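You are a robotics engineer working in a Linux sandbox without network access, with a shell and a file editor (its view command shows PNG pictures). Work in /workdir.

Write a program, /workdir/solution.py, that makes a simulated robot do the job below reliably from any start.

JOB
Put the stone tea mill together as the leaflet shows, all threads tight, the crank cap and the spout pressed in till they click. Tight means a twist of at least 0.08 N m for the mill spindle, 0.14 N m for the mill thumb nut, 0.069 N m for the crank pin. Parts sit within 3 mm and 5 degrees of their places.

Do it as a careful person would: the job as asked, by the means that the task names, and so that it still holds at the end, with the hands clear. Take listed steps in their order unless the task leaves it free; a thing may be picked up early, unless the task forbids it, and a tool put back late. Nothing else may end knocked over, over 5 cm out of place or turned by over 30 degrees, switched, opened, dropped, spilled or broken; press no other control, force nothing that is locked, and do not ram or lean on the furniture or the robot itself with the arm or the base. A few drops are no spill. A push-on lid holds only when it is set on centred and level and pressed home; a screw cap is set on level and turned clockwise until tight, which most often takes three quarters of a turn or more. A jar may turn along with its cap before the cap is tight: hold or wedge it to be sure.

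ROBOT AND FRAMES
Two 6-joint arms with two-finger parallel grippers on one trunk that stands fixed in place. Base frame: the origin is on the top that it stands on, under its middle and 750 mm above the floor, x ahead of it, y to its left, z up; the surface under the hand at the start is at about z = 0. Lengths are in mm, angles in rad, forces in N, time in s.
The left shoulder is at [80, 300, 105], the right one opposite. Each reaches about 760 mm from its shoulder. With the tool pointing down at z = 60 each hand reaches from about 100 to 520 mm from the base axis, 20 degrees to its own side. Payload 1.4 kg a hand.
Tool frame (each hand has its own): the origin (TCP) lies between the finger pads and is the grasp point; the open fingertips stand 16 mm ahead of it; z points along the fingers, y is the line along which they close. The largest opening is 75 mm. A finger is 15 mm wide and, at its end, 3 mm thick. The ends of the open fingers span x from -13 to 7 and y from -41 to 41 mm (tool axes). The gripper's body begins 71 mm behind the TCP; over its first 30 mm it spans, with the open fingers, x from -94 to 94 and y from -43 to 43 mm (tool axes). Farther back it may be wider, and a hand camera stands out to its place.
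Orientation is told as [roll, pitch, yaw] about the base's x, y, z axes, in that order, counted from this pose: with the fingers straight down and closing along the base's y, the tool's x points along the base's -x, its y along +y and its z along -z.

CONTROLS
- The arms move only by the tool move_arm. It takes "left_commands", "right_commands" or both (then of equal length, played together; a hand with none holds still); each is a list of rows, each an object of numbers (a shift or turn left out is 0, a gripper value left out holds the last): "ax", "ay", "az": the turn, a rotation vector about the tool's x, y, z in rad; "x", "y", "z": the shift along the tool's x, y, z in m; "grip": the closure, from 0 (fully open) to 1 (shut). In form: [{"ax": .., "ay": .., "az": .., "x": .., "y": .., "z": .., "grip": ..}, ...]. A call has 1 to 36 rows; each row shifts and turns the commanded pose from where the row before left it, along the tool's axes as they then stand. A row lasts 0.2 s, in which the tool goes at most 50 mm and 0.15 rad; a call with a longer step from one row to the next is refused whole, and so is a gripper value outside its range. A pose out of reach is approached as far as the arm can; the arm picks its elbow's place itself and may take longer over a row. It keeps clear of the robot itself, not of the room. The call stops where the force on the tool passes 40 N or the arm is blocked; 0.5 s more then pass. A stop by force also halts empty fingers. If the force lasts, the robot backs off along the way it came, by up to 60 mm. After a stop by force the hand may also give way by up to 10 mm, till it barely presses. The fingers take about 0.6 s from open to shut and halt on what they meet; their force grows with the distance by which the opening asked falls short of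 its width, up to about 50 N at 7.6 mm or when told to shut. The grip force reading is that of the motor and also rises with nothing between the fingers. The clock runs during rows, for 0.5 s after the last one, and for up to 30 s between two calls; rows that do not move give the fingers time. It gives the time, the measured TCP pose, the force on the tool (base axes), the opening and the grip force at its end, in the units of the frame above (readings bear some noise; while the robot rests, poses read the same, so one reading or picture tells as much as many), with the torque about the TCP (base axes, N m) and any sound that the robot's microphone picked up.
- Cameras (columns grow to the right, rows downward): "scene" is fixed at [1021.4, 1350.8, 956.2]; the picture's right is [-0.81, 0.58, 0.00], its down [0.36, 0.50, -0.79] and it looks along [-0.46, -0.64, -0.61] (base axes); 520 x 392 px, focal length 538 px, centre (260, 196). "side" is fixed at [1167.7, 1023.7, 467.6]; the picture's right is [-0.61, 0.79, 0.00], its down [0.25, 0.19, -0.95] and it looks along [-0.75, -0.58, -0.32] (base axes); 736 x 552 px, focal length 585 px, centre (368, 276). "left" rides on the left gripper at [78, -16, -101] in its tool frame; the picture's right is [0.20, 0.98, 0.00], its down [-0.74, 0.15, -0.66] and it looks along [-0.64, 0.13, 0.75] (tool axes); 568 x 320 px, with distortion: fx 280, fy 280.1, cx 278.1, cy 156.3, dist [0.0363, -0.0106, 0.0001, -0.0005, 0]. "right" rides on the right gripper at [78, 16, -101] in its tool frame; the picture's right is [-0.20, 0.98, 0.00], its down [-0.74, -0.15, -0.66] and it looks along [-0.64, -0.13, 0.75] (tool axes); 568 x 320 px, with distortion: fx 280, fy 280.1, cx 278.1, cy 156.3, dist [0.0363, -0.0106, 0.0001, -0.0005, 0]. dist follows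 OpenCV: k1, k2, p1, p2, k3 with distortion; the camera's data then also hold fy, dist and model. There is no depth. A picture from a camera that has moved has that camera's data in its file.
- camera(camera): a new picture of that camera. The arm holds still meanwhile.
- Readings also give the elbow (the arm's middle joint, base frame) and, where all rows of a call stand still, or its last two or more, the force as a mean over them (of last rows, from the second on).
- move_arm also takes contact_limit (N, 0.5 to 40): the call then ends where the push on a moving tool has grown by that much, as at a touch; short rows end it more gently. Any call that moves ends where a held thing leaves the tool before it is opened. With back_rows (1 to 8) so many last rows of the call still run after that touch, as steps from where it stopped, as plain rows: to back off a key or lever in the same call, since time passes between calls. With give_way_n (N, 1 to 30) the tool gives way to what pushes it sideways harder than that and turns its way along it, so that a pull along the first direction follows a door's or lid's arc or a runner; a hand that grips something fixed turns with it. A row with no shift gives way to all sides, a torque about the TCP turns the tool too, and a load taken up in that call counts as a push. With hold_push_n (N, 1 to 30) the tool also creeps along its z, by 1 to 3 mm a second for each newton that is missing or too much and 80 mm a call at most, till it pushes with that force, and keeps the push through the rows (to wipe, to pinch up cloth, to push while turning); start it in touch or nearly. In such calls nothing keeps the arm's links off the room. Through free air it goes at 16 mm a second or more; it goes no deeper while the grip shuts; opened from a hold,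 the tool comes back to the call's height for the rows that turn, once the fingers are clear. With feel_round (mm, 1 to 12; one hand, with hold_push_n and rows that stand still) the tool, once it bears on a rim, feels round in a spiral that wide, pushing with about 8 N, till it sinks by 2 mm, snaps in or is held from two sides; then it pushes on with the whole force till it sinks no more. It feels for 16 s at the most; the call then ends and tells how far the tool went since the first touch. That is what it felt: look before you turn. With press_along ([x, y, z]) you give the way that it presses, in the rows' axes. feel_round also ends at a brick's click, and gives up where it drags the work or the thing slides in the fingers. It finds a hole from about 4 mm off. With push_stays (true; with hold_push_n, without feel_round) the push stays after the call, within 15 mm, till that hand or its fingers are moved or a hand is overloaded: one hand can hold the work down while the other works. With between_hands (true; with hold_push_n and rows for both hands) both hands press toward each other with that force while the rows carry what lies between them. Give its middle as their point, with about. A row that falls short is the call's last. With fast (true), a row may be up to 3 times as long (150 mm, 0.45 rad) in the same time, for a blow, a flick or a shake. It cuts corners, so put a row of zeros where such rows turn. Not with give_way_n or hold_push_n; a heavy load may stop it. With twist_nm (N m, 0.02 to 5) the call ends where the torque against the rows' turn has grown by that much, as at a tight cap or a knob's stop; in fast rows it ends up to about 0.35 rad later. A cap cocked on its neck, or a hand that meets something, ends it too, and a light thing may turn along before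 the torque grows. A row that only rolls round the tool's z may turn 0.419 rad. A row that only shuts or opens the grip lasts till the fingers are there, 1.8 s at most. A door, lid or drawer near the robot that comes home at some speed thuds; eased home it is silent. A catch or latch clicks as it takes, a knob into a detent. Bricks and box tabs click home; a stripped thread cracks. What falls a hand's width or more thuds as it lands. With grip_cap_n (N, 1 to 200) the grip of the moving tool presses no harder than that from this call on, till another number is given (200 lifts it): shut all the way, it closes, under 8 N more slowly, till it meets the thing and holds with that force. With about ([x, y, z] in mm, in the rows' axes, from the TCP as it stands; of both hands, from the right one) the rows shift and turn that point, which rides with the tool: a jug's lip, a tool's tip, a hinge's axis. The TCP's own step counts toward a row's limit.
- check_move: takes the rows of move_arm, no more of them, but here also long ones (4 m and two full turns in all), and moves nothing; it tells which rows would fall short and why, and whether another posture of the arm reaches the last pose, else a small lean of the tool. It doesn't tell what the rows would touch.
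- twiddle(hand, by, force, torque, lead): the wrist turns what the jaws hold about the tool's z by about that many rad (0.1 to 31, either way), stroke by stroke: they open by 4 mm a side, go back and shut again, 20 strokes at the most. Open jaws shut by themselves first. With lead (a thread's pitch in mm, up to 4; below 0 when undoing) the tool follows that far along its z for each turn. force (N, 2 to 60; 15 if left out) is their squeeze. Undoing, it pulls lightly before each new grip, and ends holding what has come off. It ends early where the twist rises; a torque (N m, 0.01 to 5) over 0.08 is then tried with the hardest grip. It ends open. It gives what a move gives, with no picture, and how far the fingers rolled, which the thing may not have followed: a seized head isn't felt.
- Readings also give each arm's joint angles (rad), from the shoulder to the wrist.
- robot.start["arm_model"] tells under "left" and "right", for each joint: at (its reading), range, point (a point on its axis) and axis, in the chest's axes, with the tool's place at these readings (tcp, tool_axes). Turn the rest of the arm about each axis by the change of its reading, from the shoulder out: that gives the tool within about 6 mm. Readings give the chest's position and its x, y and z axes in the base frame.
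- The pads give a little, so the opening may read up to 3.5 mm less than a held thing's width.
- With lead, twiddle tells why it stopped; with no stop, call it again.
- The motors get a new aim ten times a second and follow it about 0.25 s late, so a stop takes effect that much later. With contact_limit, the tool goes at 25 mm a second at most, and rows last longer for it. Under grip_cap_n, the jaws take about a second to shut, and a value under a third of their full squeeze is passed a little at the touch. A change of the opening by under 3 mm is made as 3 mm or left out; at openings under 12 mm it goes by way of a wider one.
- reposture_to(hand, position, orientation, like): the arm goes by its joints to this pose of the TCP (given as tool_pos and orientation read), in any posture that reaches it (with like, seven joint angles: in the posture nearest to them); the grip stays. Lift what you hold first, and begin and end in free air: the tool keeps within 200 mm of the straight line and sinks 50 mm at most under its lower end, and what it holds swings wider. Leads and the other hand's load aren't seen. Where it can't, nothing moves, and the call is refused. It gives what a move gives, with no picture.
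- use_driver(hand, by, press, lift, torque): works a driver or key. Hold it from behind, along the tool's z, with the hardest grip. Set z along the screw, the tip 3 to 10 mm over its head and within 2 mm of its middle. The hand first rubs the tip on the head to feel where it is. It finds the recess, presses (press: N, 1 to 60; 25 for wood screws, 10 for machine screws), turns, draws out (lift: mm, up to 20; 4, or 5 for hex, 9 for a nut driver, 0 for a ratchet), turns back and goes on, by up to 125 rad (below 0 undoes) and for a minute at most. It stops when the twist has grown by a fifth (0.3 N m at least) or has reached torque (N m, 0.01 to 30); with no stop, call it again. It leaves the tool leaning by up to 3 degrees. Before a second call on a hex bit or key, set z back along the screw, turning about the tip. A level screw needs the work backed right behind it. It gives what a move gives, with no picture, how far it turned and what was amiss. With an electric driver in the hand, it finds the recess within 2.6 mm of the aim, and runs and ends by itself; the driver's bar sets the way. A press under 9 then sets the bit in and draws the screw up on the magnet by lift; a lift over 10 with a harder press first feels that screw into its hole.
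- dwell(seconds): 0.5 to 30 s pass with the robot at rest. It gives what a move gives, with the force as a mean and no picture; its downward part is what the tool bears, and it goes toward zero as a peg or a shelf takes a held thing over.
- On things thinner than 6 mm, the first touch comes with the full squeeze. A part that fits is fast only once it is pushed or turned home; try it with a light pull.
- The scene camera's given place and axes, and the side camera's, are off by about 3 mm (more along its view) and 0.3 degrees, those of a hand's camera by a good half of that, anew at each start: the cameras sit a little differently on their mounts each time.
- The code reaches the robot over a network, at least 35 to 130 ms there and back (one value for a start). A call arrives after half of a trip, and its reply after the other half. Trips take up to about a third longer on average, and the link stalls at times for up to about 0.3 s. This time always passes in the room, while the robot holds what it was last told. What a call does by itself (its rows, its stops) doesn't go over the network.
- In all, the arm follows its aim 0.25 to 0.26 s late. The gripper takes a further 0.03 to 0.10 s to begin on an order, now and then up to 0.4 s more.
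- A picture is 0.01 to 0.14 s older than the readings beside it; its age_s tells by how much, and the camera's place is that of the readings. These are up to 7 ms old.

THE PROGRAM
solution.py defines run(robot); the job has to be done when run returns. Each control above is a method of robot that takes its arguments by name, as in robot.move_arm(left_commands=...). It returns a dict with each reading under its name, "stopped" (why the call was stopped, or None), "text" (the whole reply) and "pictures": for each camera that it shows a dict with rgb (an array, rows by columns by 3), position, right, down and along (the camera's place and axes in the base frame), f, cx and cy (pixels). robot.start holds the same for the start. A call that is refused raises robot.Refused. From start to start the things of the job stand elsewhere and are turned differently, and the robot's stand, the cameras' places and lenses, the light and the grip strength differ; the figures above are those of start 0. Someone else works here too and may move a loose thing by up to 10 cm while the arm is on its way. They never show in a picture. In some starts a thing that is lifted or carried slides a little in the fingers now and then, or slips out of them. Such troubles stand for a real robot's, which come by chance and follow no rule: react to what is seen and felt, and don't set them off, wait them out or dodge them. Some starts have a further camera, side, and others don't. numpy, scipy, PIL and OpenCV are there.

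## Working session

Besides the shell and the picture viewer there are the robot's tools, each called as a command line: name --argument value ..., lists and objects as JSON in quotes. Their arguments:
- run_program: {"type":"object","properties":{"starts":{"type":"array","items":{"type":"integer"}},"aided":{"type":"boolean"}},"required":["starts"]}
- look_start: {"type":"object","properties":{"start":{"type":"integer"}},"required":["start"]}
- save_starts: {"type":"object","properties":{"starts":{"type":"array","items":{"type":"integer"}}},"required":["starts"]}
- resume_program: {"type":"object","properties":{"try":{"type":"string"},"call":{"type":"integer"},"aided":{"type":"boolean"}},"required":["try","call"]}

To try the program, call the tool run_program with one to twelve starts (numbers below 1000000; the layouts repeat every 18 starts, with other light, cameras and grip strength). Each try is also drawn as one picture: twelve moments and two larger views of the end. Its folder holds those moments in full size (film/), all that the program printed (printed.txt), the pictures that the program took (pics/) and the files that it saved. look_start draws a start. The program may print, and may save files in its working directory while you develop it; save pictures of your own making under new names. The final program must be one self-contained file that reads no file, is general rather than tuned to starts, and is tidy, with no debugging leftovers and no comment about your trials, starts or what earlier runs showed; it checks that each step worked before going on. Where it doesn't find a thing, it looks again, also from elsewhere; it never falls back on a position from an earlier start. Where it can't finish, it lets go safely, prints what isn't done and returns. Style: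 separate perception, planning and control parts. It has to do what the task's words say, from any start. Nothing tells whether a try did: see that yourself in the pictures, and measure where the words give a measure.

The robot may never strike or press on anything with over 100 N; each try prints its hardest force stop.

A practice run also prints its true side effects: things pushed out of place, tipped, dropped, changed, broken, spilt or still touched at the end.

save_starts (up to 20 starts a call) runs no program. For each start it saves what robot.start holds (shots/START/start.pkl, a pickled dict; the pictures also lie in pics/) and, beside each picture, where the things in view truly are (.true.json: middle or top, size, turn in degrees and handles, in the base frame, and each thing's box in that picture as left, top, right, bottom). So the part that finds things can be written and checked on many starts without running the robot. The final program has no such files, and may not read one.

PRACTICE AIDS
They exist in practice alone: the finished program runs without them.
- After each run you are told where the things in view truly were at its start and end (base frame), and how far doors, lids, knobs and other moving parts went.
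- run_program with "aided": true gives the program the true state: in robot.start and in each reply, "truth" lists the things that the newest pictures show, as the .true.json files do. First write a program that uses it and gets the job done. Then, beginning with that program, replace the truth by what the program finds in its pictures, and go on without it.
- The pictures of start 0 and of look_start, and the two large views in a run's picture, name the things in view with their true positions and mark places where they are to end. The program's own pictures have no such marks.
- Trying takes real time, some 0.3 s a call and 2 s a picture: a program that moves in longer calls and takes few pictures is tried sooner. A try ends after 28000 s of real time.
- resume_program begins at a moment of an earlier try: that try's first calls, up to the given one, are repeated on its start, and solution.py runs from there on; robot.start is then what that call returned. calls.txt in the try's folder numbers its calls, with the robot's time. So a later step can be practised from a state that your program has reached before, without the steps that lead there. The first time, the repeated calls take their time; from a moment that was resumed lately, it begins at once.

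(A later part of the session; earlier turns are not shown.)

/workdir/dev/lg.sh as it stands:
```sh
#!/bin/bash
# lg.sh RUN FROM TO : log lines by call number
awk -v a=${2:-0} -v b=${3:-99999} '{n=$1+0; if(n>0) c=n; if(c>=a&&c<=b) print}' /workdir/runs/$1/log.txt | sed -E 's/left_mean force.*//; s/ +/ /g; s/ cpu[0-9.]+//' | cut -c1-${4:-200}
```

run_program --starts '[36,37,38,39,40,41,42,43,44,45,46,47]'

```text
start 36: the program crashed; ended at 1304 s after 797 calls; force stops 0; side effects: none; picture: runs/014_start36/film.png
truly, at the start (base frame, mm): mill base middle [278.0, 500.0, 55.0], turned 89.0 degrees; brass sleeve middle [271.0, 318.0, 30.0], turned 93.0 degrees; runner stone middle [468.0, 688.0, 23.0], turned -112.0 degrees; crank grip middle [339.0, 321.0, 32.0], turned 93.0 degrees; copper hopper middle [117.0, 558.0, 25.0], turned 119.0 degrees; hopper lid middle [203.0, 826.0, 17.0], turned 74.0 degrees; powder bowl middle [517.0, 156.0, 17.0], turned 88.0 degrees; powder sieve middle [415.0, 155.0, 9.0], turned 69.0 degrees; mill spindle middle [275.0, 250.0, 40.0], turned 93.0 degrees; mill thumb nut middle [410.0, 256.0, 18.0], turned 93.0 degrees; crank pin middle [343.0, 253.0, 43.0], turned 93.0 degrees; crank cap middle [407.0, 324.0, 18.0], turned 93.0 degrees; bamboo spout middle [462.0, 421.0, 9.0], turned 103.0 degrees; paper cup middle [388.0, -293.0, 73.0], turned 101.0 degrees; peg board middle [341.0, 287.0, 10.0], turned 93.0 degrees; paper cup middle [397.0, -53.0, 73.0], turned 102.0 degrees
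truly, at the end (base frame, mm): mill base middle [272.0, 501.0, 55.0], turned 92.0 degrees; brass sleeve middle [274.0, 461.0, 120.0], turned 106.0 degrees; runner stone middle [279.0, 439.0, 123.0], turned 103.0 degrees; crank grip middle [292.0, 383.0, 160.0], turned 55.0 degrees; copper hopper middle [274.0, 460.0, 157.0], turned 101.0 degrees; hopper lid middle [275.0, 459.0, 192.0], turned 41.0 degrees; powder bowl middle [271.0, 584.0, 29.0], turned -136.0 degrees; powder sieve middle [271.0, 584.0, 48.0], turned -137.0 degrees; mill spindle middle [274.0, 461.0, 130.0], turned 122.0 degrees; mill thumb nut middle [274.0, 461.0, 156.0], turned 154.0 degrees; crank pin middle [293.0, 383.0, 159.0], turned 132.0 degrees; crank cap middle [293.0, 383.0, 191.0], turned 106.0 degrees; bamboo spout middle [462.0, 421.0, 9.0], turned 103.0 degrees; paper cup middle [388.0, -293.0, 73.0], turned 101.0 degrees; leaflet middle [-59.0, 641.0, 133.0], turned 89.0 degrees; paper cup middle [397.0, -53.0, 73.0], turned 102.0 degrees
ozen runpy>", line 203, in _run_module_as_main
  File "<frozen runpy>", line 88, in _run_code
  File "solution.py", line 3, in run
    def run(robot): fresh(robot).run()
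                    ~~~~~~~~~~~~~~~~^^
  File "/workdir/dev/lib.py", line 2212, in run
    trouble = self.fit(step)
  File "/workdir/dev/harness.py", line 97, in fit
    again=st in job.done; G['step']=st; log('=====',STEPS.index(st),st.name); r=_fit(job,st)
                                                                                ~~~~^^^^^^^^
  File "/workdir/dev/lib.py", line 2188, in fit
    return self.work(step)
           ~~~~~~~~~^^^^^^
  File "/workdir/dev/lib.py", line 2147, in work
    self.survey([self.mill, thing])
    ~~~~~~~~~~~^^^^^^^^^^^^^^^^^^^^
  File "/workdir/dev/lib.py", line 1827, in survey
    self.finder.scan(self.active.view())
    ~~~~~~~~~~~~~~~~^^^^^^^^^^^^^^^^^^^^
  File "/workdir/dev/harness.py", line 80, in scan
    try: _scan(F,v)
         ~~~~~^^^^^
  File "/workdir/dev/lib.py", line 974, in scan
    self._search(view, [thing for thing in things if thing.trust < Thing.SURE])
    ~~~~~~~~~~~~^^^^^^^^^^^^^^^^^^^^^^^^^^^^^^^^^^^^^^^^^^^^^^^^^^^^^^^^^^^^^^^
  File "/workdir/dev/lib.py", line 1046, in _search
    self.scores[thing] = self._adopt(view, thing, frame)
                         ~~~~~~~~~~~^^^^^^^^^^^^^^^^^^^^
  File "/workdir/dev/lib.py", line 1060, in _adopt
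    if thing not in shares or self.shown(view, thing) < 0.6:
                              ~~~~~~~~~~^^^^^^^^^^^^^
  File "/workdir/dev/lib.py", line 1067, in shown
    camera, points = view.camera.pose, carry(thing.pose, (3 * thing.corners + thing.middle) / 4)
                                             ^^^^^^^^^^
  File "/workdir/dev/lib.py", line 481, in pose
    return self.local if self.parent is None else self.parent.pose @ self.local
                                                  ^^^^^^^^^^^^^^^^
  File "/workdir/dev/lib.py", line 481, in pose
    return self.local if self.parent is None else self.parent.pose @ self.local
                                                  ^^^^^^^^^^^^^^^^
  File "/workdir/dev/lib.py", line 481, in pose
    return self.local if self.parent is None else self.parent.pose @ self.local
                                                  ^^^^^^^^^^^^^^^^
  [Previous line repeated 983 more times]
RecursionError: maximum recursion depth exceeded

start 37: the program crashed; ended at 502 s after 291 calls; force stops 0; side effects: none; picture: runs/014_start37/film.png
truly, at the start (base frame, mm): mill base middle [315.0, -73.0, 55.0], turned -93.0 degrees; brass sleeve middle [320.0, 112.0, 30.0], turned -89.0 degrees; runner stone middle [229.0, -313.0, 23.0], turned 96.0 degrees; crank grip middle [252.0, 111.0, 32.0], turned -89.0 degrees; copper hopper middle [506.0, -213.0, 25.0], turned -112.0 degrees; hopper lid middle [441.0, -339.0, 17.0], turned -107.0 degrees; powder bowl middle [75.0, 122.0, 17.0], turned -107.0 degrees; powder sieve middle [169.0, 262.0, 9.0], turned -106.0 degrees; mill spindle middle [319.0, 180.0, 40.0], turned -89.0 degrees; mill thumb nut middle [183.0, 177.0, 18.0], turned -89.0 degrees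; crank pin middle [251.0, 179.0, 43.0], turned -89.0 degrees; crank cap middle [184.0, 109.0, 18.0], turned -89.0 degrees; bamboo spout middle [178.0, -129.0, 9.0], turned -115.0 degrees; peg board middle [251.0, 145.0, 10.0], turned -89.0 degrees; paper cup middle [203.0, 453.0, 73.0], turned -78.0 degrees; leaflet middle [665.0, -126.0, 133.0], turned -89.0 degrees
truly, at the end (base frame, mm): mill base middle [315.0, -73.0, 55.0], turned -93.0 degrees; brass sleeve middle [318.0, -32.0, 120.0], turned -93.0 degrees; runner stone middle [319.0, -10.0, 123.0], turned -94.0 degrees; crank grip middle [251.0, 110.0, 32.0], turned -89.0 degrees; copper hopper middle [506.0, -213.0, 25.0], turned -112.0 degrees; hopper lid middle [441.0, -339.0, 17.0], turned -107.0 degrees; powder bowl middle [75.0, 122.0, 17.0], turned -107.0 degrees; powder sieve middle [169.0, 262.0, 9.0], turned -106.0 degrees; mill spindle middle [317.0, -33.0, 130.0], turned -109.0 degrees; mill thumb nut middle [279.0, -42.0, 140.0], turned -31.0 degrees; crank pin middle [251.0, 178.0, 43.0], turned -90.0 degrees; crank cap middle [183.0, 109.0, 18.0], turned -90.0 degrees; bamboo spout middle [178.0, -129.0, 9.0], turned -115.0 degrees; paper cup middle [203.0, 453.0, 73.0], turned -78.0 degrees; leaflet middle [665.0, -126.0, 133.0], turned -89.0 degrees; paper cup middle [212.0, 692.0, 73.0], turned -80.0 degrees
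ozen runpy>", line 203, in _run_module_as_main
  File "<frozen runpy>", line 88, in _run_code
  File "solution.py", line 3, in run
    def run(robot): fresh(robot).run()
                    ~~~~~~~~~~~~~~~~^^
  File "/workdir/dev/lib.py", line 2212, in run
    trouble = self.fit(step)
  File "/workdir/dev/harness.py", line 97, in fit
    again=st in job.done; G['step']=st; log('=====',STEPS.index(st),st.name); r=_fit(job,st)
                                                                                ~~~~^^^^^^^^
  File "/workdir/dev/lib.py", line 2188, in fit
    return self.work(step)
           ~~~~~~~~~^^^^^^
  File "/workdir/dev/lib.py", line 2147, in work
    self.survey([self.mill, thing])
    ~~~~~~~~~~~^^^^^^^^^^^^^^^^^^^^
  File "/workdir/dev/lib.py", line 1827, in survey
    self.finder.scan(self.active.view())
    ~~~~~~~~~~~~~~~~^^^^^^^^^^^^^^^^^^^^
  File "/workdir/dev/harness.py", line 80, in scan
    try: _scan(F,v)
         ~~~~~^^^^^
  File "/workdir/dev/lib.py", line 974, in scan
    self._search(view, [thing for thing in things if thing.trust < Thing.SURE])
    ~~~~~~~~~~~~^^^^^^^^^^^^^^^^^^^^^^^^^^^^^^^^^^^^^^^^^^^^^^^^^^^^^^^^^^^^^^^
  File "/workdir/dev/lib.py", line 1046, in _search
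    self.scores[thing] = self._adopt(view, thing, frame)
                         ~~~~~~~~~~~^^^^^^^^^^^^^^^^^^^^
  File "/workdir/dev/lib.py", line 1060, in _adopt
    if thing not in shares or self.shown(view, thing) < 0.6:
                              ~~~~~~~~~~^^^^^^^^^^^^^
  File "/workdir/dev/lib.py", line 1067, in shown
    camera, points = view.camera.pose, carry(thing.pose, (3 * thing.corners + thing.middle) / 4)
                                             ^^^^^^^^^^
  File "/workdir/dev/lib.py", line 481, in pose
    return self.local if self.parent is None else self.parent.pose @ self.local
                                                  ^^^^^^^^^^^^^^^^
  File "/workdir/dev/lib.py", line 481, in pose
    return self.local if self.parent is None else self.parent.pose @ self.local
                                                  ^^^^^^^^^^^^^^^^
  File "/workdir/dev/lib.py", line 481, in pose
    return self.local if self.parent is None else self.parent.pose @ self.local
                                                  ^^^^^^^^^^^^^^^^
  [Previous line repeated 983 more times]
RecursionError: maximum recursion depth exceeded

start 38: the program ran to its end; ended at 1560 s after 942 calls; force stops 0; side effects: none; picture: runs/014_start38/film.png
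truly, at the start (base frame, mm): mill base middle [257.0, -131.0, 55.0], turned -89.0 degrees; brass sleeve middle [262.0, 50.0, 30.0], turned -93.0 degrees; runner stone middle [170.0, -370.0, 23.0], turned 89.0 degrees; crank grip middle [194.0, 54.0, 32.0], turned -93.0 degrees; copper hopper middle [357.0, -342.0, 25.0], turned -74.0 degrees; hopper lid middle [352.0, -463.0, 17.0], turned -58.0 degrees; powder bowl middle [21.0, 138.0, 17.0], turned -127.0 degrees; powder sieve middle [182.0, 249.0, 9.0], turned -115.0 degrees; mill spindle middle [266.0, 118.0, 40.0], turned -93.0 degrees; mill thumb nut middle [130.0, 125.0, 18.0], turned -93.0 degrees; crank pin middle [198.0, 122.0, 43.0], turned -93.0 degrees; crank cap middle [127.0, 57.0, 18.0], turned -93.0 degrees; bamboo spout middle [58.0, -122.0, 9.0], turned -112.0 degrees; paper cup middle [153.0, 403.0, 73.0], turned -78.0 degrees; leaflet middle [578.0, -85.0, 133.0], turned -90.0 degrees; peg board middle [196.0, 88.0, 10.0], turned -93.0 degrees
truly, at the end (base frame, mm): mill base middle [246.0, -119.0, 55.0], turned -94.0 degrees; brass sleeve middle [249.0, -79.0, 120.0], turned -110.0 degrees; runner stone middle [251.0, -57.0, 123.0], turned -95.0 degrees; crank grip middle [256.0, 0.0, 160.0], turned -72.0 degrees; copper hopper middle [250.0, -80.0, 157.0], turned -18.0 degrees; hopper lid middle [249.0, -81.0, 192.0], turned 18.0 degrees; powder bowl middle [242.0, -263.0, 25.0], turned -136.0 degrees; powder sieve middle [236.0, -354.0, 9.0], turned 123.0 degrees; mill spindle middle [249.0, -79.0, 130.0], turned -125.0 degrees; mill thumb nut middle [249.0, -79.0, 156.0], turned -140.0 degrees; crank pin middle [256.0, 0.0, 159.0], turned -110.0 degrees; crank cap middle [256.0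, 0.0, 191.0], turned -118.0 degrees; bamboo spout middle [243.0, -160.0, 73.0], turned -94.0 degrees; paper cup middle [153.0, 403.0, 73.0], turned -78.0 degrees
TROUBLE powder sieve | the right arm stopped: out of reach | call 730 in bring.pick.reach_for.go
TROUBLE bamboo spout | the right arm has no clear way | call 761 in bring.pick.reach_for.travel
TROUBLE bamboo spout | the bamboo spout lies otherwise than planned | call 766 in bring.pick.reach_for
TROUBLE powder bowl | the powder bowl isn't where it was | call 854 in bring.look
TROUBLE powder bowl | the powder bowl isn't to be found | call 902 in 
TROUBLE powder bowl | no arm can bring the powder bowl to its place | call 940 in bring.transfer
TROUBLE powder bowl | no arm can bring the powder bowl to its place | call 940 in bring.transfer
TROUBLE powder bowl | no arm can bring the powder bowl to its place | call 940 in bring.transfer
TROUBLE powder bowl | no arm can bring the powder bowl to its place | call 940 in bring.transfer
TROUBLE powder bowl | no arm can bring the powder bowl to its place | call 940 in bring.transfer
Stopped at the powder bowl: no arm can bring the powder bowl to its place.
Not fitted: powder bowl.

start 39: the program ran to its end; ended at 1251 s after 798 calls; force stops 2, the hardest at 46 N; side effects: none; picture: runs/014_start39/film.png
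truly, at the start (base frame, mm): mill base middle [279.0, 495.0, 55.0], turned 89.0 degrees; brass sleeve middle [275.0, 304.0, 30.0], turned 92.0 degrees; runner stone middle [425.0, 747.0, 23.0], turned -117.0 degrees; crank grip middle [343.0, 306.0, 32.0], turned 92.0 degrees; copper hopper middle [131.0, 655.0, 25.0], turned 101.0 degrees; hopper lid middle [167.0, 811.0, 17.0], turned 109.0 degrees; powder bowl middle [471.0, 155.0, 17.0], turned 85.0 degrees; powder sieve middle [318.0, 122.0, 9.0], turned 120.0 degrees; mill spindle middle [277.0, 236.0, 40.0], turned 92.0 degrees; mill thumb nut middle [413.0, 239.0, 18.0], turned 92.0 degrees; crank pin middle [345.0, 238.0, 43.0], turned 92.0 degrees; crank cap middle [411.0, 307.0, 18.0], turned 92.0 degrees; bamboo spout middle [430.0, 470.0, 9.0], turned 69.0 degrees; paper cup middle [391.0, -300.0, 76.0], turned 95.0 degrees; peg board middle [344.0, 272.0, 10.0], turned 92.0 degrees; paper cup middle [397.0, -53.0, 73.0], turned 102.0 degrees
truly, at the end (base frame, mm): mill base middle [279.0, 495.0, 55.0], turned 89.0 degrees; brass sleeve middle [279.0, 454.0, 120.0], turned 102.0 degrees; runner stone middle [277.0, 432.0, 123.0], turned 88.0 degrees; crank grip middle [275.0, 375.0, 160.0], turned 123.0 degrees; copper hopper middle [279.0, 454.0, 157.0], turned 70.0 degrees; hopper lid middle [279.0, 454.0, 192.0], turned 63.0 degrees; powder bowl middle [280.0, 579.0, 29.0], turned -140.0 degrees; powder sieve middle [280.0, 579.0, 48.0], turned -87.0 degrees; mill spindle middle [279.0, 455.0, 130.0], turned 154.0 degrees; mill thumb nut middle [279.0, 455.0, 156.0], turned 134.0 degrees; crank pin middle [276.0, 375.0, 159.0], turned 116.0 degrees; crank cap middle [276.0, 375.0, 191.0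], turned 112.0 degrees; bamboo spout middle [280.0, 536.0, 73.0], turned 89.0 degrees; paper cup middle [390.0, -293.0, 73.0], turned 95.0 degrees; peg board middle [344.0, 278.0, 10.0], turned 88.0 degrees; paper cup middle [397.0, -53.0, 73.0], turned 102.0 degrees
TROUBLE mill spindle | the left arm stopped in row 2 (left hand): the force on the tool passed its limit at 45 N (the readings are fr | call 47 in bring.set_on.line_up.settle.slide
TROUBLE crank cap | the left arm stopped: out of reach | call 554 in bring.set_on.line_up.go
   in recover: the left arm stopped: out of reach
TROUBLE crank cap | the left arm has no clear way | call 560 in bring.set_on.travel
   in recover: the left arm stopped: out of reach
TROUBLE crank cap | the left arm has no clear way | call 566 in bring.set_on.travel
   in recover: the left arm stopped: out of reach
TROUBLE crank cap | the left arm stopped in row 4 (left hand): the force on the tool passed its limit at 46 N (the readings are fr | call 569 in bring.put_down.travel
   in recover: the left arm stopped: out of reach
The mill is put together.

start 40: the program ran to its end; ended at 1238 s after 827 calls; force stops 0; side effects: none; picture: runs/014_start40/film.png
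truly, at the start (base frame, mm): mill base middle [278.0, 576.0, 55.0], turned 89.0 degrees; brass sleeve middle [277.0, 404.0, 30.0], turned 89.0 degrees; runner stone middle [379.0, 850.0, 23.0], turned -106.0 degrees; crank grip middle [345.0, 403.0, 32.0], turned 89.0 degrees; copper hopper middle [136.0, 787.0, 25.0], turned 53.0 degrees; hopper lid middle [147.0, 906.0, 17.0], turned 101.0 degrees; powder bowl middle [447.0, 238.0, 17.0], turned 116.0 degrees; powder sieve middle [335.0, 254.0, 9.0], turned 89.0 degrees; mill spindle middle [275.0, 336.0, 40.0], turned 89.0 degrees; mill thumb nut middle [411.0, 334.0, 18.0], turned 89.0 degrees; crank pin middle [343.0, 335.0, 43.0], turned 89.0 degrees; crank cap middle [413.0, 402.0, 18.0], turned 89.0 degrees; bamboo spout middle [444.0, 541.0, 9.0], turned 110.0 degrees; paper cup middle [388.0, -192.0, 73.0], turned 100.0 degrees; peg board middle [344.0, 369.0, 10.0], turned 89.0 degrees; paper cup middle [397.0, 47.0, 73.0], turned 102.0 degrees
truly, at the end (base frame, mm): mill base middle [225.0, 524.0, 55.0], turned 103.0 degrees; brass sleeve middle [234.0, 486.0, 120.0], turned 103.0 degrees; runner stone middle [245.0, 465.0, 123.0], turned 118.0 degrees; crank grip middle [272.0, 415.0, 160.0], turned 62.0 degrees; copper hopper middle [235.0, 485.0, 157.0], turned 49.0 degrees; hopper lid middle [235.0, 484.0, 192.0], turned 97.0 degrees; powder bowl middle [207.0, 606.0, 29.0], turned -97.0 degrees; powder sieve middle [207.0, 606.0, 48.0], turned -139.0 degrees; mill spindle middle [234.0, 485.0, 130.0], turned 118.0 degrees; mill thumb nut middle [234.0, 485.0, 156.0], turned 133.0 degrees; crank pin middle [272.0, 414.0, 159.0], turned 131.0 degrees; crank cap middle [272.0, 414.0, 191.0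], turned 121.0 degrees; bamboo spout middle [215.0, 565.0, 73.0], turned 103.0 degrees; peg board middle [344.0, 353.0, 10.0], turned 100.0 degrees; paper cup middle [388.0, -192.0, 73.0], turned 100.0 degrees; paper cup middle [397.0, 47.0, 73.0], turned 102.0 degrees
TROUBLE bamboo spout | the mill base isn't where it was | call 732 in swing.shove.look
TROUBLE bamboo spout | the mill base isn't where it was | call 765 in swing.shove.look
TROUBLE powder bowl | no arm can bring the powder bowl to its place | call 825 in bring.transfer
TROUBLE powder bowl | no arm can bring the powder bowl to its place | call 825 in bring.transfer
TROUBLE powder bowl | no arm can bring the powder bowl to its place | call 825 in bring.transfer
TROUBLE powder bowl | no arm can bring the powder bowl to its place | call 825 in bring.transfer
TROUBLE powder bowl | no arm can bring the powder bowl to its place | call 825 in bring.transfer
TROUBLE powder bowl | no arm can bring the powder bowl to its place | call 825 in bring.transfer
TROUBLE powder bowl | no arm can bring the powder bowl to its place | call 825 in bring.transfer
Stopped at the powder bowl: no arm can bring the powder bowl to its place.
Not fitted: powder bowl.

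start 41: the program crashed; ended at 1203 s after 815 calls; force stops 0; side effects: none; picture: runs/014_start41/film.png
truly, at the start (base frame, mm): mill base middle [281.0, 568.0, 55.0], turned 94.0 degrees; brass sleeve middle [270.0, 389.0, 30.0], turned 90.0 degrees; runner stone middle [375.0, 833.0, 23.0], turned -112.0 degrees; crank grip middle [338.0, 389.0, 32.0], turned 90.0 degrees; copper hopper middle [102.0, 700.0, 25.0], turned 117.0 degrees; hopper lid middle [193.0, 828.0, 17.0], turned 102.0 degrees; powder bowl middle [402.0, 239.0, 17.0], turned 110.0 degrees; powder sieve middle [316.0, 202.0, 9.0], turned 82.0 degrees; mill spindle middle [270.0, 321.0, 40.0], turned 90.0 degrees; mill thumb nut middle [406.0, 321.0, 18.0], turned 90.0 degrees; crank pin middle [338.0, 321.0, 43.0], turned 90.0 degrees; crank cap middle [406.0, 389.0, 18.0], turned 90.0 degrees; bamboo spout middle [470.0, 546.0, 9.0], turned 76.0 degrees; paper cup middle [388.0, -192.0, 73.0], turned 100.0 degrees; peg board middle [338.0, 355.0, 10.0], turned 90.0 degrees; paper cup middle [397.0, 47.0, 73.0], turned 102.0 degrees
truly, at the end (base frame, mm): mill base middle [271.0, 568.0, 55.0], turned 99.0 degrees; brass sleeve middle [278.0, 529.0, 120.0], turned 113.0 degrees; runner stone middle [280.0, 506.0, 123.0], turned 98.0 degrees; crank grip middle [289.0, 450.0, 160.0], turned 71.0 degrees; copper hopper middle [277.0, 528.0, 157.0], turned 81.0 degrees; hopper lid middle [277.0, 527.0, 192.0], turned 81.0 degrees; powder bowl middle [260.0, 652.0, 29.0], turned -105.0 degrees; powder sieve middle [260.0, 652.0, 48.0], turned -134.0 degrees; mill spindle middle [277.0, 529.0, 130.0], turned 114.0 degrees; mill thumb nut middle [277.0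, 529.0, 156.0], turned 129.0 degrees; crank pin middle [289.0, 449.0, 159.0], turned 127.0 degrees; crank cap middle [289.0, 449.0, 191.0], turned 116.0 degrees; bamboo spout middle [470.0, 546.0, 9.0], turned 76.0 degrees; paper cup middle [388.0, -192.0, 73.0], turned 100.0 degrees; peg board middle [337.0, 355.0, 10.0], turned 90.0 degrees; paper cup middle [397.0, 47.0, 73.0], turned 102.0 degrees
asured one
Traceback (most recent call last):
  File "solution.py", line 3, in run
    def run(robot): fresh(robot).run()
                    ~~~~~~~~~~~~~~~~^^
  File "/workdir/dev/lib.py", line 2212, in run
    trouble = self.fit(step)
  File "/workdir/dev/harness.py", line 97, in fit
    again=st in job.done; G['step']=st; log('=====',STEPS.index(st),st.name); r=_fit(job,st)
                                                                                ~~~~^^^^^^^^
  File "/workdir/dev/lib.py", line 2188, in fit
    return self.work(step)
           ~~~~~~~~~^^^^^^
  File "/workdir/dev/lib.py", line 2156, in work
    getattr(self, step.prepare)(step)
    ~~~~~~~~~~~~~~~~~~~~~~~~~~~^^^^^^
  File "/workdir/dev/lib.py", line 2089, in swing
    self.shove(angle)
    ~~~~~~~~~~^^^^^^^
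  File "/workdir/dev/lib.py", line 2112, in shove
    self.inspect(mill)
    ~~~~~~~~~~~~^^^^^^
  File "/workdir/dev/lib.py", line 1789, in inspect
    self.look(arm, thing)
    ~~~~~~~~~^^^^^^^^^^^^
  File "/workdir/dev/harness.py", line 73, in look
    try: return _look(job,arm,*needed)
                ~~~~~^^^^^^^^^^^^^^^^^
  File "/workdir/dev/lib.py", line 1764, in look
    if scene.choose(view, groups[thing], guesses[thing], 0.45) < (0.25 if held else 0.45):
       ~~~~~~~~~~~~^^^^^^^^^^^^^^^^^^^^^^^^^^^^^^^^^^^^^^^^^^^
  File "/workdir/dev/harness.py", line 59, in choose
    log('%4d        need %s=%.2f guesses %d moved %s %.1fdeg'%(G['job'].robot.n,things[0].name.split()[-1],top,count[0],f1((D-P)[:3,3]),separation(P,D)[1]/DEG)); return top
                                                                                                                                        ~~~~~~~~~~^^^^^
  File "/workdir/dev/lib.py", line 86, in separation
    np.linalg.norm(turn_vector(start[:3, :3].T @ end[:3, :3])))
                   ~~~~~~~~~~~^^^^^^^^^^^^^^^^^^^^^^^^^^^^^^^
  File "/workdir/dev/lib.py", line 41, in turn_vector
    return Rotation.from_matrix(matrix).as_rotvec()
           ~~~~~~~~~~~~~~~~~~~~^^^^^^^^
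  File "scipy/spatial/transform/_rotation.pyx", line 1143, in scipy.spatial.transform._rotation.Rotation.from_matrix
ValueError: Non-positive determinant (left-handed or null coordinate frame) in rotation matrix 0: [[0. 0. 0.]
 [0. 0. 0.]
 [0. 0. 0.]].

start 42: the program ran to its end; ended at 1638 s after 1068 calls; force stops 1, the hardest at 42 N; side effects: none; picture: runs/014_start42/film.png
truly, at the start (base frame, mm): mill base middle [304.0, 593.0, 55.0], turned 92.0 degrees; brass sleeve middle [286.0, 411.0, 30.0], turned 84.0 degrees; runner stone middle [461.0, 833.0, 23.0], turned -69.0 degrees; crank grip middle [354.0, 404.0, 32.0], turned 84.0 degrees; copper hopper middle [91.0, 676.0, 25.0], turned 54.0 degrees; hopper lid middle [169.0, 817.0, 17.0], turned 93.0 degrees; powder bowl middle [430.0, 214.0, 17.0], turned 99.0 degrees; powder sieve middle [318.0, 237.0, 9.0], turned 88.0 degrees; mill spindle middle [279.0, 344.0, 40.0], turned 84.0 degrees; mill thumb nut middle [414.0, 330.0, 18.0], turned 84.0 degrees; crank pin middle [347.0, 337.0, 43.0], turned 84.0 degrees; crank cap middle [421.0, 397.0, 18.0], turned 84.0 degrees; bamboo spout middle [448.0, 583.0, 9.0], turned 126.0 degrees; paper cup middle [388.0, -192.0, 73.0], turned 100.0 degrees; peg board middle [350.0, 370.0, 10.0], turned 84.0 degrees; paper cup middle [397.0, 47.0, 73.0], turned 102.0 degrees
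truly, at the end (base frame, mm): mill base middle [274.0, 595.0, 55.0], turned 107.0 degrees; brass sleeve middle [286.0, 556.0, 120.0], turned 120.0 degrees; runner stone middle [306.0, 564.0, 123.0], turned -159.0 degrees; crank grip middle [360.0, 585.0, 160.0], turned -167.0 degrees; copper hopper middle [285.0, 552.0, 161.0], turned 114.0 degrees; hopper lid middle [284.0, 547.0, 195.0], turned 134.0 degrees; powder bowl middle [214.0, 642.0, 45.0], turned -50.0 degrees; powder sieve middle [199.0, 629.0, 47.0], turned -50.0 degrees; mill spindle middle [285.0, 557.0, 130.0], turned 122.0 degrees; mill thumb nut middle [285.0, 557.0, 156.0], turned 137.0 degrees; crank pin middle [360.0, 585.0, 159.0], turned -142.0 degrees; crank cap middle [360.0, 585.0, 191.0], turned -131.0 degrees; bamboo spout middle [448.0, 583.0, 9.0], turned 126.0 degrees; peg board middle [348.0, 370.0, 10.0], turned 84.0 degrees; paper cup middle [388.0, -192.0, 73.0], turned 100.0 degrees; paper cup middle [397.0, 47.0, 73.0], turned 102.0 degrees
TROUBLE bamboo spout | the mill base isn't where it was | call 797 in swing.shove.look
TROUBLE bamboo spout | the mill base isn't where it was | call 833 in swing.shove.look
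TROUBLE bamboo spout | the mill base isn't where it was | call 885 in swing.shove.look
TROUBLE bamboo spout | the mill base isn't where it was | call 920 in swing.shove.look
TROUBLE bamboo spout | the mill base isn't where it was | call 966 in swing.shove.look
TROUBLE bamboo spout | the mill base isn't where it was | call 1011 in swing.shove.look
TROUBLE bamboo spout | the mill base isn't where it was | call 1065 in swing.shove.look
   in recover: the left arm stopped in row 1 (left hand): the arm was blocked (hand on something outside); the commanded pose is now the measured one
Stopped at the bamboo spout: the mill base isn't where it was.
Not fitted: bamboo spout.

start 43: the program ran to its end; ended at 1142 s after 756 calls; force stops 1, the hardest at 40 N; side effects: none; picture: runs/014_start43/film.png
truly, at the start (base frame, mm): mill base middle [299.0, -403.0, 55.0], turned -93.0 degrees; brass sleeve middle [330.0, -189.0, 30.0], turned -90.0 degrees; runner stone middle [246.0, -647.0, 23.0], turned 88.0 degrees; crank grip middle [262.0, -189.0, 32.0], turned -90.0 degrees; copper hopper middle [503.0, -525.0, 25.0], turned -76.0 degrees; hopper lid middle [445.0, -619.0, 17.0], turned -124.0 degrees; powder bowl middle [199.0, -43.0, 17.0], turned -92.0 degrees; powder sieve middle [281.0, -29.0, 9.0], turned -95.0 degrees; mill spindle middle [330.0, -121.0, 40.0], turned -90.0 degrees; mill thumb nut middle [194.0, -121.0, 18.0], turned -90.0 degrees; crank pin middle [262.0, -121.0, 43.0], turned -90.0 degrees; crank cap middle [194.0, -189.0, 18.0], turned -90.0 degrees; bamboo spout middle [152.0, -475.0, 9.0], turned -64.0 degrees; paper cup middle [212.0, 392.0, 73.0], turned -80.0 degrees; peg board middle [262.0, -155.0,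 10.0], turned -90.0 degrees; paper cup middle [203.0, 153.0, 73.0], turned -78.0 degrees
truly, at the end (base frame, mm): mill base middle [298.0, -403.0, 55.0], turned -93.0 degrees; brass sleeve middle [300.0, -363.0, 120.0], turned -123.0 degrees; runner stone middle [301.0, -341.0, 123.0], turned -92.0 degrees; crank grip middle [303.0, -284.0, 160.0], turned -116.0 degrees; copper hopper middle [300.0, -363.0, 157.0], turned -48.0 degrees; hopper lid middle [299.0, -362.0, 192.0], turned -97.0 degrees; powder bowl middle [294.0, -488.0, 29.0], turned 86.0 degrees; powder sieve middle [294.0, -489.0, 48.0], turned 98.0 degrees; mill spindle middle [301.0, -363.0, 130.0], turned -138.0 degrees; mill thumb nut middle [301.0, -363.0, 156.0], turned -154.0 degrees; crank pin middle [302.0, -283.0, 159.0], turned -131.0 degrees; crank cap middle [302.0, -283.0, 191.0], turned -112.0 degrees; bamboo spout middle [296.0, -445.0, 73.0], turned -94.0 degrees; paper cup middle [212.0, 392.0, 73.0], turned -80.0 degrees; paper cup middle [203.0, 153.0, 73.0], turned -78.0 degrees; peg board middle [261.0, -155.0, 10.0], turned -90.0 degrees
TROUBLE powder bowl | the powder bowl isn't where it was | call 745 in inspect.look
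The mill is put together.

start 44: the program ran to its end; ended at 1139 s after 733 calls; force stops 0; side effects: none; picture: runs/014_start44/film.png
truly, at the start (base frame, mm): mill base middle [296.0, -142.0, 55.0], turned -92.0 degrees; brass sleeve middle [317.0, 33.0, 30.0], turned -98.0 degrees; runner stone middle [197.0, -396.0, 23.0], turned 100.0 degrees; crank grip middle [250.0, 43.0, 32.0], turned -98.0 degrees; copper hopper middle [475.0, -289.0, 25.0], turned -106.0 degrees; hopper lid middle [420.0, -382.0, 17.0], turned -96.0 degrees; powder bowl middle [194.0, 248.0, 17.0], turned -67.0 degrees; powder sieve middle [282.0, 205.0, 9.0], turned -90.0 degrees; mill spindle middle [327.0, 101.0, 40.0], turned -98.0 degrees; mill thumb nut middle [192.0, 120.0, 18.0], turned -98.0 degrees; crank pin middle [260.0, 110.0, 43.0], turned -98.0 degrees; crank cap middle [183.0, 53.0, 18.0], turned -98.0 degrees; bamboo spout middle [157.0, -222.0, 9.0], turned -67.0 degrees; paper cup middle [203.0, 403.0, 73.0], turned -78.0 degrees; peg board middle [255.0, 77.0, 10.0], turned -98.0 degrees; leaflet middle [703.0, -127.0, 133.0], turned -88.0 degrees
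truly, at the end (base frame, mm): mill base middle [296.0, -143.0, 55.0], turned -92.0 degrees; brass sleeve middle [297.0, -103.0, 120.0], turned -108.0 degrees; runner stone middle [299.0, -80.0, 123.0], turned -93.0 degrees; crank grip middle [302.0, -22.0, 160.0], turned -57.0 degrees; copper hopper middle [298.0, -102.0, 157.0], turned -62.0 degrees; hopper lid middle [298.0, -102.0, 192.0], turned -37.0 degrees; powder bowl middle [293.0, -227.0, 29.0], turned -82.0 degrees; powder sieve middle [293.0, -226.0, 48.0], turned -91.0 degrees; mill spindle middle [297.0, -103.0, 130.0], turned -109.0 degrees; mill thumb nut middle [297.0, -103.0, 156.0], turned -122.0 degrees; crank pin middle [301.0, -22.0, 159.0], turned -119.0 degrees; crank cap middle [301.0, -22.0, 191.0], turned -118.0 degrees; bamboo spout middle [294.0, -184.0, 73.0], turned -92.0 degrees; paper cup middle [203.0, 403.0, 73.0], turned -78.0 degrees
TROUBLE bamboo spout | the right arm has no clear way | call 681 in bring.pick.reach_for.travel
The mill is put together.

start 45: the program ran to its end; ended at 1150 s after 691 calls; force stops 1, the hardest at 41 N; side effects: none; picture: runs/014_start45/film.png
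truly, at the start (base frame, mm): mill base middle [308.0, 574.0, 55.0], turned 91.0 degrees; brass sleeve middle [270.0, 389.0, 30.0], turned 90.0 degrees; runner stone middle [432.0, 839.0, 23.0], turned -115.0 degrees; crank grip middle [338.0, 389.0, 32.0], turned 90.0 degrees; copper hopper middle [137.0, 708.0, 25.0], turned 58.0 degrees; hopper lid middle [157.0, 875.0, 17.0], turned 113.0 degrees; powder bowl middle [404.0, 215.0, 17.0], turned 117.0 degrees; powder sieve middle [318.0, 245.0, 9.0], turned 90.0 degrees; mill spindle middle [270.0, 321.0, 40.0], turned 90.0 degrees; mill thumb nut middle [406.0, 321.0, 18.0], turned 90.0 degrees; crank pin middle [338.0, 321.0, 43.0], turned 90.0 degrees; crank cap middle [406.0, 389.0, 18.0], turned 90.0 degrees; bamboo spout middle [445.0, 550.0, 9.0], turned 116.0 degrees; paper cup middle [388.0, -192.0, 73.0], turned 100.0 degrees; peg board middle [338.0, 355.0, 10.0], turned 90.0 degrees; paper cup middle [397.0, 47.0, 73.0], turned 102.0 degrees
truly, at the end (base frame, mm): 
TROUBLE runner stone | the runner stone isn't where it was | call 166 in bring.pick.reach_for.look
TROUBLE crank cap | the crank cap isn't where it was | call 599 in press.look
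TROUBLE crank cap | the crank cap isn't where it was | call 618 in bring.pick.reach_for.look
TROUBLE crank cap | the crank cap isn't where it was | call 630 in bring.pick.reach_for.look
TROUBLE crank cap | the crank cap isn't where it was | call 665 in bring.pick.reach_for.look
TROUBLE crank cap | the crank cap isn't where it was | call 680 in bring.pick.reach_for.look
TROUBLE crank cap | no arm can bring the crank cap to its place | call 689 in bring.transfer
TROUBLE crank cap | no arm can bring the crank cap to its place | call 689 in bring.transfer
Stopped at the crank cap: no arm can bring the crank cap to its place.
Not fitted: crank cap, copper hopper, hopper lid, powder bowl, powder sieve, bamboo spout.

start 46: the program ran to its end; ended at 1259 s after 704 calls; force stops 1, the hardest at 40 N; side effects: none; picture: runs/014_start46/film.png
truly, at the start (base frame, mm): mill base middle [313.0, -133.0, 55.0], turned -89.0 degrees; brass sleeve middle [315.0, 62.0, 30.0], turned -87.0 degrees; runner stone middle [205.0, -365.0, 23.0], turned 90.0 degrees; crank grip middle [247.0, 58.0, 32.0], turned -87.0 degrees; copper hopper middle [454.0, -244.0, 25.0], turned -111.0 degrees; hopper lid middle [488.0, -338.0, 17.0], turned -106.0 degrees; powder bowl middle [199.0, 227.0, 17.0], turned -106.0 degrees; powder sieve middle [282.0, 241.0, 9.0], turned -86.0 degrees; mill spindle middle [311.0, 129.0, 40.0], turned -87.0 degrees; mill thumb nut middle [175.0, 121.0, 18.0], turned -87.0 degrees; crank pin middle [243.0, 125.0, 43.0], turned -87.0 degrees; crank cap middle [180.0, 53.0, 18.0], turned -87.0 degrees; bamboo spout middle [158.0, -219.0, 9.0], turned -64.0 degrees; paper cup middle [203.0, 403.0, 73.0], turned -78.0 degrees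; leaflet middle [666.0, -254.0, 133.0], turned -89.0 degrees; peg board middle [245.0, 91.0, 10.0], turned -87.0 degrees
truly, at the end (base frame, mm): mill base middle [313.0, -133.0, 55.0], turned -89.0 degrees; runner stone middle [315.0, -71.0, 123.0], turned -98.0 degrees; crank grip middle [323.0, -14.0, 160.0], turned -89.0 degrees; copper hopper middle [454.0, -244.0, 25.0], turned -111.0 degrees; hopper lid middle [488.0, -338.0, 17.0], turned -106.0 degrees; powder bowl middle [199.0, 227.0, 17.0], turned -106.0 degrees; powder sieve middle [282.0, 241.0, 9.0], turned -86.0 degrees; mill spindle middle [313.0, -93.0, 130.0], turned -105.0 degrees; mill thumb nut middle [313.0, -93.0, 156.0], turned -119.0 degrees; crank pin middle [323.0, -14.0, 159.0], turned -108.0 degrees; crank cap middle [154.0, -112.0, 8.0], turned -104.0 degrees; bamboo spout middle [158.0, -219.0, 9.0], turned -64.0 degrees; paper cup middle [203.0, 403.0, 73.0], turned -78.0 degrees; paper cup middle [212.0, 642.0, 73.0], turned -80.0 degrees; leaflet middle [666.0, -254.0, 133.0], turned -89.0 degrees
TROUBLE crank cap | the right arm stopped: out of reach | call 575 in bring.set_on.line_up.go
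   in recover: the right arm stopped: out of reach
TROUBLE crank cap | the crank cap isn't where it was | call 586 in bring.pick.reach_for.look
TROUBLE crank cap | the crank cap isn't where it was | call 622 in bring.pick.reach_for.look
TROUBLE crank cap | the crank cap isn't to be found | call 667 in 
TROUBLE crank cap | the crank cap isn't where it was | call 678 in bring.pick.reach_for.look
TROUBLE crank cap | the crank cap isn't where it was | call 690 in bring.pick.reach_for.look
TROUBLE crank cap | the crank cap isn't where it was | call 702 in bring.pick.reach_for.look
Stopped at the crank cap: the crank cap isn't where it was.
Not fitted: crank cap, copper hopper, hopper lid, powder bowl, powder sieve, bamboo spout.

start 47: the program ran to its end; ended at 1028 s after 637 calls; force stops 0; side effects: none; picture: runs/014_start47/film.png
truly, at the start (base frame, mm): mill base middle [304.0, -397.0, 55.0], turned -89.0 degrees; brass sleeve middle [320.0, -187.0, 30.0], turned -88.0 degrees; runner stone middle [212.0, -672.0, 23.0], turned 63.0 degrees; crank grip middle [252.0, -189.0, 32.0], turned -88.0 degrees; copper hopper middle [451.0, -537.0, 25.0], turned -97.0 degrees; hopper lid middle [433.0, -705.0, 17.0], turned -78.0 degrees; powder bowl middle [157.0, -25.0, 17.0], turned -66.0 degrees; powder sieve middle [256.0, -1.0, 9.0], turned -94.0 degrees; mill spindle middle [317.0, -119.0, 40.0], turned -88.0 degrees; mill thumb nut middle [182.0, -124.0, 18.0], turned -88.0 degrees; crank pin middle [250.0, -121.0, 43.0], turned -88.0 degrees; crank cap middle [184.0, -192.0, 18.0], turned -88.0 degrees; bamboo spout middle [184.0, -435.0, 9.0], turned -88.0 degrees; paper cup middle [212.0, 392.0, 73.0], turned -80.0 degrees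; peg board middle [251.0, -155.0, 10.0], turned -88.0 degrees; paper cup middle [203.0, 153.0, 73.0], turned -78.0 degrees
truly, at the end (base frame, mm): mill base middle [304.0, -397.0, 55.0], turned -89.0 degrees; brass sleeve middle [303.0, -356.0, 120.0], turned -118.0 degrees; runner stone middle [303.0, -334.0, 123.0], turned -90.0 degrees; crank grip middle [303.0, -276.0, 160.0], turned -96.0 degrees; copper hopper middle [303.0, -356.0, 157.0], turned -80.0 degrees; hopper lid middle [303.0, -357.0, 192.0], turned -47.0 degrees; powder bowl middle [305.0, -481.0, 29.0], turned 99.0 degrees; powder sieve middle [256.0, -1.0, 9.0], turned -94.0 degrees; mill spindle middle [303.0, -357.0, 130.0], turned -134.0 degrees; mill thumb nut middle [303.0, -357.0, 156.0], turned -134.0 degrees; crank pin middle [303.0, -277.0, 159.0], turned -132.0 degrees; crank cap middle [303.0, -277.0, 191.0], turned -81.0 degrees; bamboo spout middle [184.0, -435.0, 9.0], turned -88.0 degrees; paper cup middle [212.0, 392.0, 73.0], turned -80.0 degrees; paper cup middle [203.0, 153.0, 73.0], turned -78.0 degrees; peg board middle [249.0, -156.0, 10.0], turned -87.0 degrees
TROUBLE powder sieve | no arm can bring the powder sieve to its place | call 633 in bring.transfer
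TROUBLE powder sieve | no arm can bring the powder sieve to its place | call 635 in bring.transfer
TROUBLE powder sieve | no arm can bring the powder sieve to its place | call 635 in bring.transfer
TROUBLE powder sieve | no arm can bring the powder sieve to its place | call 635 in bring.transfer
TROUBLE powder sieve | no arm can bring the powder sieve to its place | call 635 in bring.transfer
TROUBLE powder sieve | no arm can bring the powder sieve to its place | call 635 in bring.transfer
TROUBLE powder sieve | no arm can bring the powder sieve to its place | call 635 in bring.transfer
Stopped at the powder sieve: no arm can bring the powder sieve to its place.
Not fitted: powder sieve, bamboo spout.
```

```bash
cd /workdir; dev/lg.sh 014_start37 225 300 230
```

```text
 225 403.7 r align.open n1 p(317,-32,150) lag(-1.7,0.3,-0.5) F(-1,0,-1) Tz-0.07 g66.6/0 
 226 406.4 r align n10 p(313,-32,150) lag(-1.9,-0.3,-0.3) F(-2,-1,0) Tz0.06 g66.6/0 
 227 407.2 r let_go.open n1 p(312,-32,150) lag(-2.1,-0.1,-0.3) F(-2,0,1) Tz0.00 g66.6/0 
 228 408.4 r let_go.go n3 p(308,-36,192) lag(-1.8,0.9,-1.0) F(-2,-3,-2) Tz0.01 g66.6/0 
 230 414.8 r look_out.travel n21 p(274,-49,336) lag(-0.7,0.6,-1.1) F(2,1,2) Tz0.01 g74.9/0 
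 231 look inspect.look cam(-0.2,0.1,-0.4) base=0.94 board=1.00 spindle=0.52 stone=0.88 grip=0.98 cap=0.67 hopper=1.00 spout=0.90 leaflet=1.00 
 231 need crank=0.88 guesses 0 moved (0.0,-0.1,-0.1) 0.8deg
 plan strokes right(10,-33,127)
 233 420.6 r reach_for.travel n21 p(308,-37,190) lag(-1.2,-0.6,1.1) F(0,0,0) Tz-0.02 g67.8/0 
 234 look reach_for.look cam(0.4,-0.4,0.1) base=0.95 board=1.00 spindle=0.78 crank=0.95 nut=0.90 pin=0.93 grip=0.97 hopper=0.87 leaflet=1.00 
 234 need stone=0.83 guesses 0 moved (-0.1,-0.2,-0.0) 0.0deg
 235 422.0 r reach_for.go n1 p(311,-34,176) lag(-1.2,0.3,2.7) F(0,1,1) Tz0.03 g67.8/0 
 236 look reach_for.look cam(-0.1,-0.1,0.0) base=0.99 board=1.00 spindle=0.76 crank=1.00 nut=0.70 pin=0.86 grip=0.96 hopper=0.89 leaflet=1.00 
 236 need stone=0.81 guesses 0 moved (-0.2,-0.1,0.0) 0.1deg
 237 423.4 r reach_for.go n2 p(314,-32,151) lag(0.1,1.0,-2.1) F(1,2,1) Tz-0.01 g67.8/0 
 238 424.3 r reach_for.go n1 p(314,-32,150) lag(-0.2,0.4,-1.2) F(1,1,0) Tz0.02 g67.8/0 
 241 425.5 r align n2 p(314,-33,150) lag(-0.4,-1.2,-0.3) F(2,2,1) Tz-0.03 g67.8/0 
 242 427.1 r align.close n1 p(313,-33,150) lag(-0.7,-0.8,-0.5) F(-0,-0,-1) Tz-0.03 g43.8/43 
 243 427.9 r align n1 p(314,-32,150) lag(-0.1,-0.1,0.2) F(-0,-1,1) Tz-0.11 g43.8/43 
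 244 428.9 r align.open n1 p(313,-32,150) lag(-1.3,-0.1,0.7) F(1,0,0) Tz-0.01 g66.6/0 
 245 429.8 r align n1 p(311,-33,149) lag(-3.1,-0.8,0.8) F(-1,-2,-1) Tz0.02 g66.6/0 
 246 430.6 r let_go.open n1 p(311,-33,150) lag(-3.0,-1.0,0.9) F(-1,-1,-0) Tz0.03 g66.6/0 
 247 431.8 r let_go.go n3 p(307,-38,191) lag(-1.8,-0.4,-0.3) F(-2,-3,-2) Tz0.02 g66.6/0 
 249 438.1 r look_out.travel n21 p(274,-49,334) lag(-0.5,0.8,-2.5) F(-1,-0,-3) Tz0.02 g74.6/0 
 250 look inspect.look cam(-0.1,0.0,-0.3) base=0.93 board=1.00 spindle=0.71 stone=0.93 grip=1.00 cap=0.62 hopper=1.00 spout=0.88 leaflet=1.00 
 250 need crank=0.88 guesses 0 moved (0.0,-0.1,-0.0) 0.9deg
DONE runner stone call 250 t 438 in mill (0.2,-0.2,100.2) yaw -1
SAVED s2 call 250 t 438.1
===== 3 mill thumb nut
 plan transfer right cost 1.1 stop False
 252 444.7 r reach_for.travel n24 p(172,144,92) lag(-2.3,-3.6,-0.2) F(0,2,1) Tz-0.04 g49.6/0 
 253 look reach_for.look cam(-0.6,-0.2,0.2) board=0.99 pin=0.95 grip=0.88 cap=0.88 sieve=0.89 cup=1.00 
 253 need nut=0.79 guesses 0 moved (-0.2,-0.1,0.0) 0.1deg
 254 446.2 r reach_for.go n3 p(176,164,51) lag(-5.1,-5.1,-1.4) F(-0,-2,0) Tz0.00 g49.6/0 
 255 look reach_for.look cam(0.5,-0.0,0.3) board=1.00 pin=0.96 grip=0.88 cap=0.71 sieve=0.85 
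 255 need nut=0.79 guesses 0 moved (-0.1,0.1,-0.0) 0.1deg
 256 447.6 r reach_for.go n2 p(180,176,35) lag(-5.2,-3.0,0.4) F(-1,-4,-0) Tz0.01 g49.6/0 
 257 448.4 r reach_for.go n1 p(182,175,29) lag(-4.5,-4.1,0.4) F(-0,0,0) Tz0.01 g49.6/0 
 258 450.2 r pick.close n1 p(183,176,28) lag(-4.2,-3.8,-0.1) F(-0,0,1) Tz0.03 g25.0/34 
 259 451.8 r pick.lift n5 p(182,175,38) lag(-4.2,-4.5,-6.6) F(-1,-1,-0) Tz0.00 g25.0/34 
 260 452.9 r lift.go n2 p(183,176,55) lag(-3.9,-4.2,-10.3) F(-1,-1,-0) Tz0.01 g25.0/34 
 261 look pick.look cam(-1.1,0.1,-0.3) board=0.99 pin=0.79 grip=0.79 sieve=0.82 
 261 need nut=0.72 guesses 7 moved (0.3,-0.4,-0.3) 0.7deg
 263 457.2 r set_on.travel n14 p(311,-31,194) lag(-2.3,2.4,-3.9) F(2,2,1) Tz0.05 g25.0/35 rel(-1.6,-1.8,28.5)(-0.5,0.2) 
 264 look set_on.look cam(-0.2,0.3,-0.1) board=1.00 spindle=0.78 stone=0.77 crank=0.88 pin=0.86 hopper=0.93 leaflet=1.00 
 264 need nut=0.70 guesses 7 moved (2.3,1.9,-1.3) 2.1deg
 264 need base=0.91 guesses 0 moved (0.0,-0.0,-0.0) 0.0deg
 265 458.9 r line_up.go n1 p(311,-35,188) lag(-2.6,1.6,-1.4) F(1,0,1) Tz0.03 g25.0/34 rel(0.9,-0.0,21.6)(0.3,-0.5) 
 266 459.8 r settle.slide n1 p(311,-35,185) lag(-2.5,0.4,-1.8) F(-0,0,-1) Tz-0.01 g25.0/35 rel(1.4,0.2,18.5)(0.1,-0.3) 
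 267 look set_on.look cam(-0.0,-0.1,0.1) base=0.94 board=1.00 spindle=0.70 stone=0.76 crank=0.79 pin=0.87 hopper=0.79 leaflet=1.00 
 267 need nut=0.69 guesses 7 moved (-0.2,-0.2,0.0) 0.3deg
 268 461.5 r line_up.go n1 p(311,-34,183) lag(-2.6,0.2,-1.5) F(2,2,2) Tz-0.03 g25.0/35 rel(0.4,0.0,16.2)(-0.1,0.0) 
 269 462.9 r lower.slide n4 p(312,-34,177) lag(-2.4,0.1,4.4) F(-2,1,5) Tz-0.05 g25.0/34 rel(0.4,0.4,10.6)(0.6,-0.3) 
 270 463.9 r lower.slide n2 p(311,-34,177) lag(-3.2,0.3,12.6) F(-1,-1,8) Tz-0.01 g25.0/35 rel(-0.1,-0.2,10.1)(1.6,-0.9) 
 271 465.3 r let_go.open n1 p(311,-34,177) lag(-3.2,0.5,13.5) F(0,1,1) Tz0.02 g40.0/0 
 272 466.8 r let_go.go n4 p(299,-48,205) lag(-0.0,0.7,-4.9) F(-1,-1,-2) Tz0.00 g40.0/0 
 273 look bring.look cam(0.3,0.1,-0.3) base=0.98 board=1.00 spindle=0.56 stone=0.79 crank=0.84 pin=0.86 grip=1.00 hopper=0.86 leaflet=1.00 
 273 need nut=0.26 guesses 1 moved (0.0,0.0,0.0) 0.0deg
 DOUBT mill thumb nut
TROUBLE mill thumb nut | the mill thumb nut isn't where it was | call 273 in bring.look
SAVED t273 call 273 t 466.8
 275 473.1 r look_out.travel n18 p(228,-70,270) lag(-0.9,1.3,-0.8) F(-0,0,1) Tz0.02 g74.9/0 
 276 scan base!0.95(317,-29) board!0.89(251,148) nut- hopper!0.71(505,-210) lid!0.89(439,-336) bowl!0.81(75,127) sieve!0.91(170,266) spout!0.84(177,-125) cup!0.98(205,456) leaflet!0.96(664,-123) cup!0.98(213,692)
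 278 477.9 r look_out.travel n9 p(99,-15,299) lag(-1.0,-2.0,-2.6) F(0,-1,-1) Tz-0.02 g74.9/0 
 279 scan base!0.95(317,-29) board!0.89(251,147) nut- hopper!0.71(505,-210) lid!0.89(439,-336) bowl!0.81(75,127) sieve!0.91(170,266) spout!0.84(177,-125) cup!0.98(205,456) leaflet!0.96(664,-123) cup!0.98(213,692)
 281 483.2 r look_out.travel n9 p(203,-44,420) lag(-1.4,0.2,-3.8) F(0,1,0) Tz-0.04 g74.9/0 
 282 scan base!0.95(317,-29) board!0.89(251,148) nut- hopper!0.71(505,-210) lid!0.89(439,-336) bowl!0.81(75,127) sieve!0.91(170,266) spout!0.84(177,-125) cup!0.98(205,456) leaflet!0.96(664,-123) cup!0.98(213,692)
 284 489.9 r look_out.travel n15 p(390,-270,338) lag(1.1,4.8,0.8) F(-0,1,0) Tz-0.01 g74.9/0 
 285 scan base!0.95(317,-29) board!0.89(251,148) nut- hopper!0.71(505,-210) lid!0.89(439,-336) bowl!0.81(75,127) sieve!0.91(170,266) spout!0.84(177,-125) cup!0.98(205,456) leaflet!0.96(664,-123) cup!0.98(213,692)
 287 495.2 r park.travel n20 p(336,-396,328) lag(3.0,3.2,-1.4) F(0,-1,0) Tz-0.05 g74.9/0 
 288 scan base!0.95(316,-29) board!0.89(251,148) nut? hopper!0.71(504,-210) lid!0.89(439,-336) bowl!0.81(75,127) sieve!0.91(169,266) spout!0.84(177,-125) cup!0.98(204,456) leaflet!0.96(663,-123) cup!0.98(212,692)
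 290 502.1 r look_out.travel n19 p(333,-115,334) lag(0.5,-0.8,-2.3) F(-0,-1,-1) Tz0.00 g74.9/0 
```

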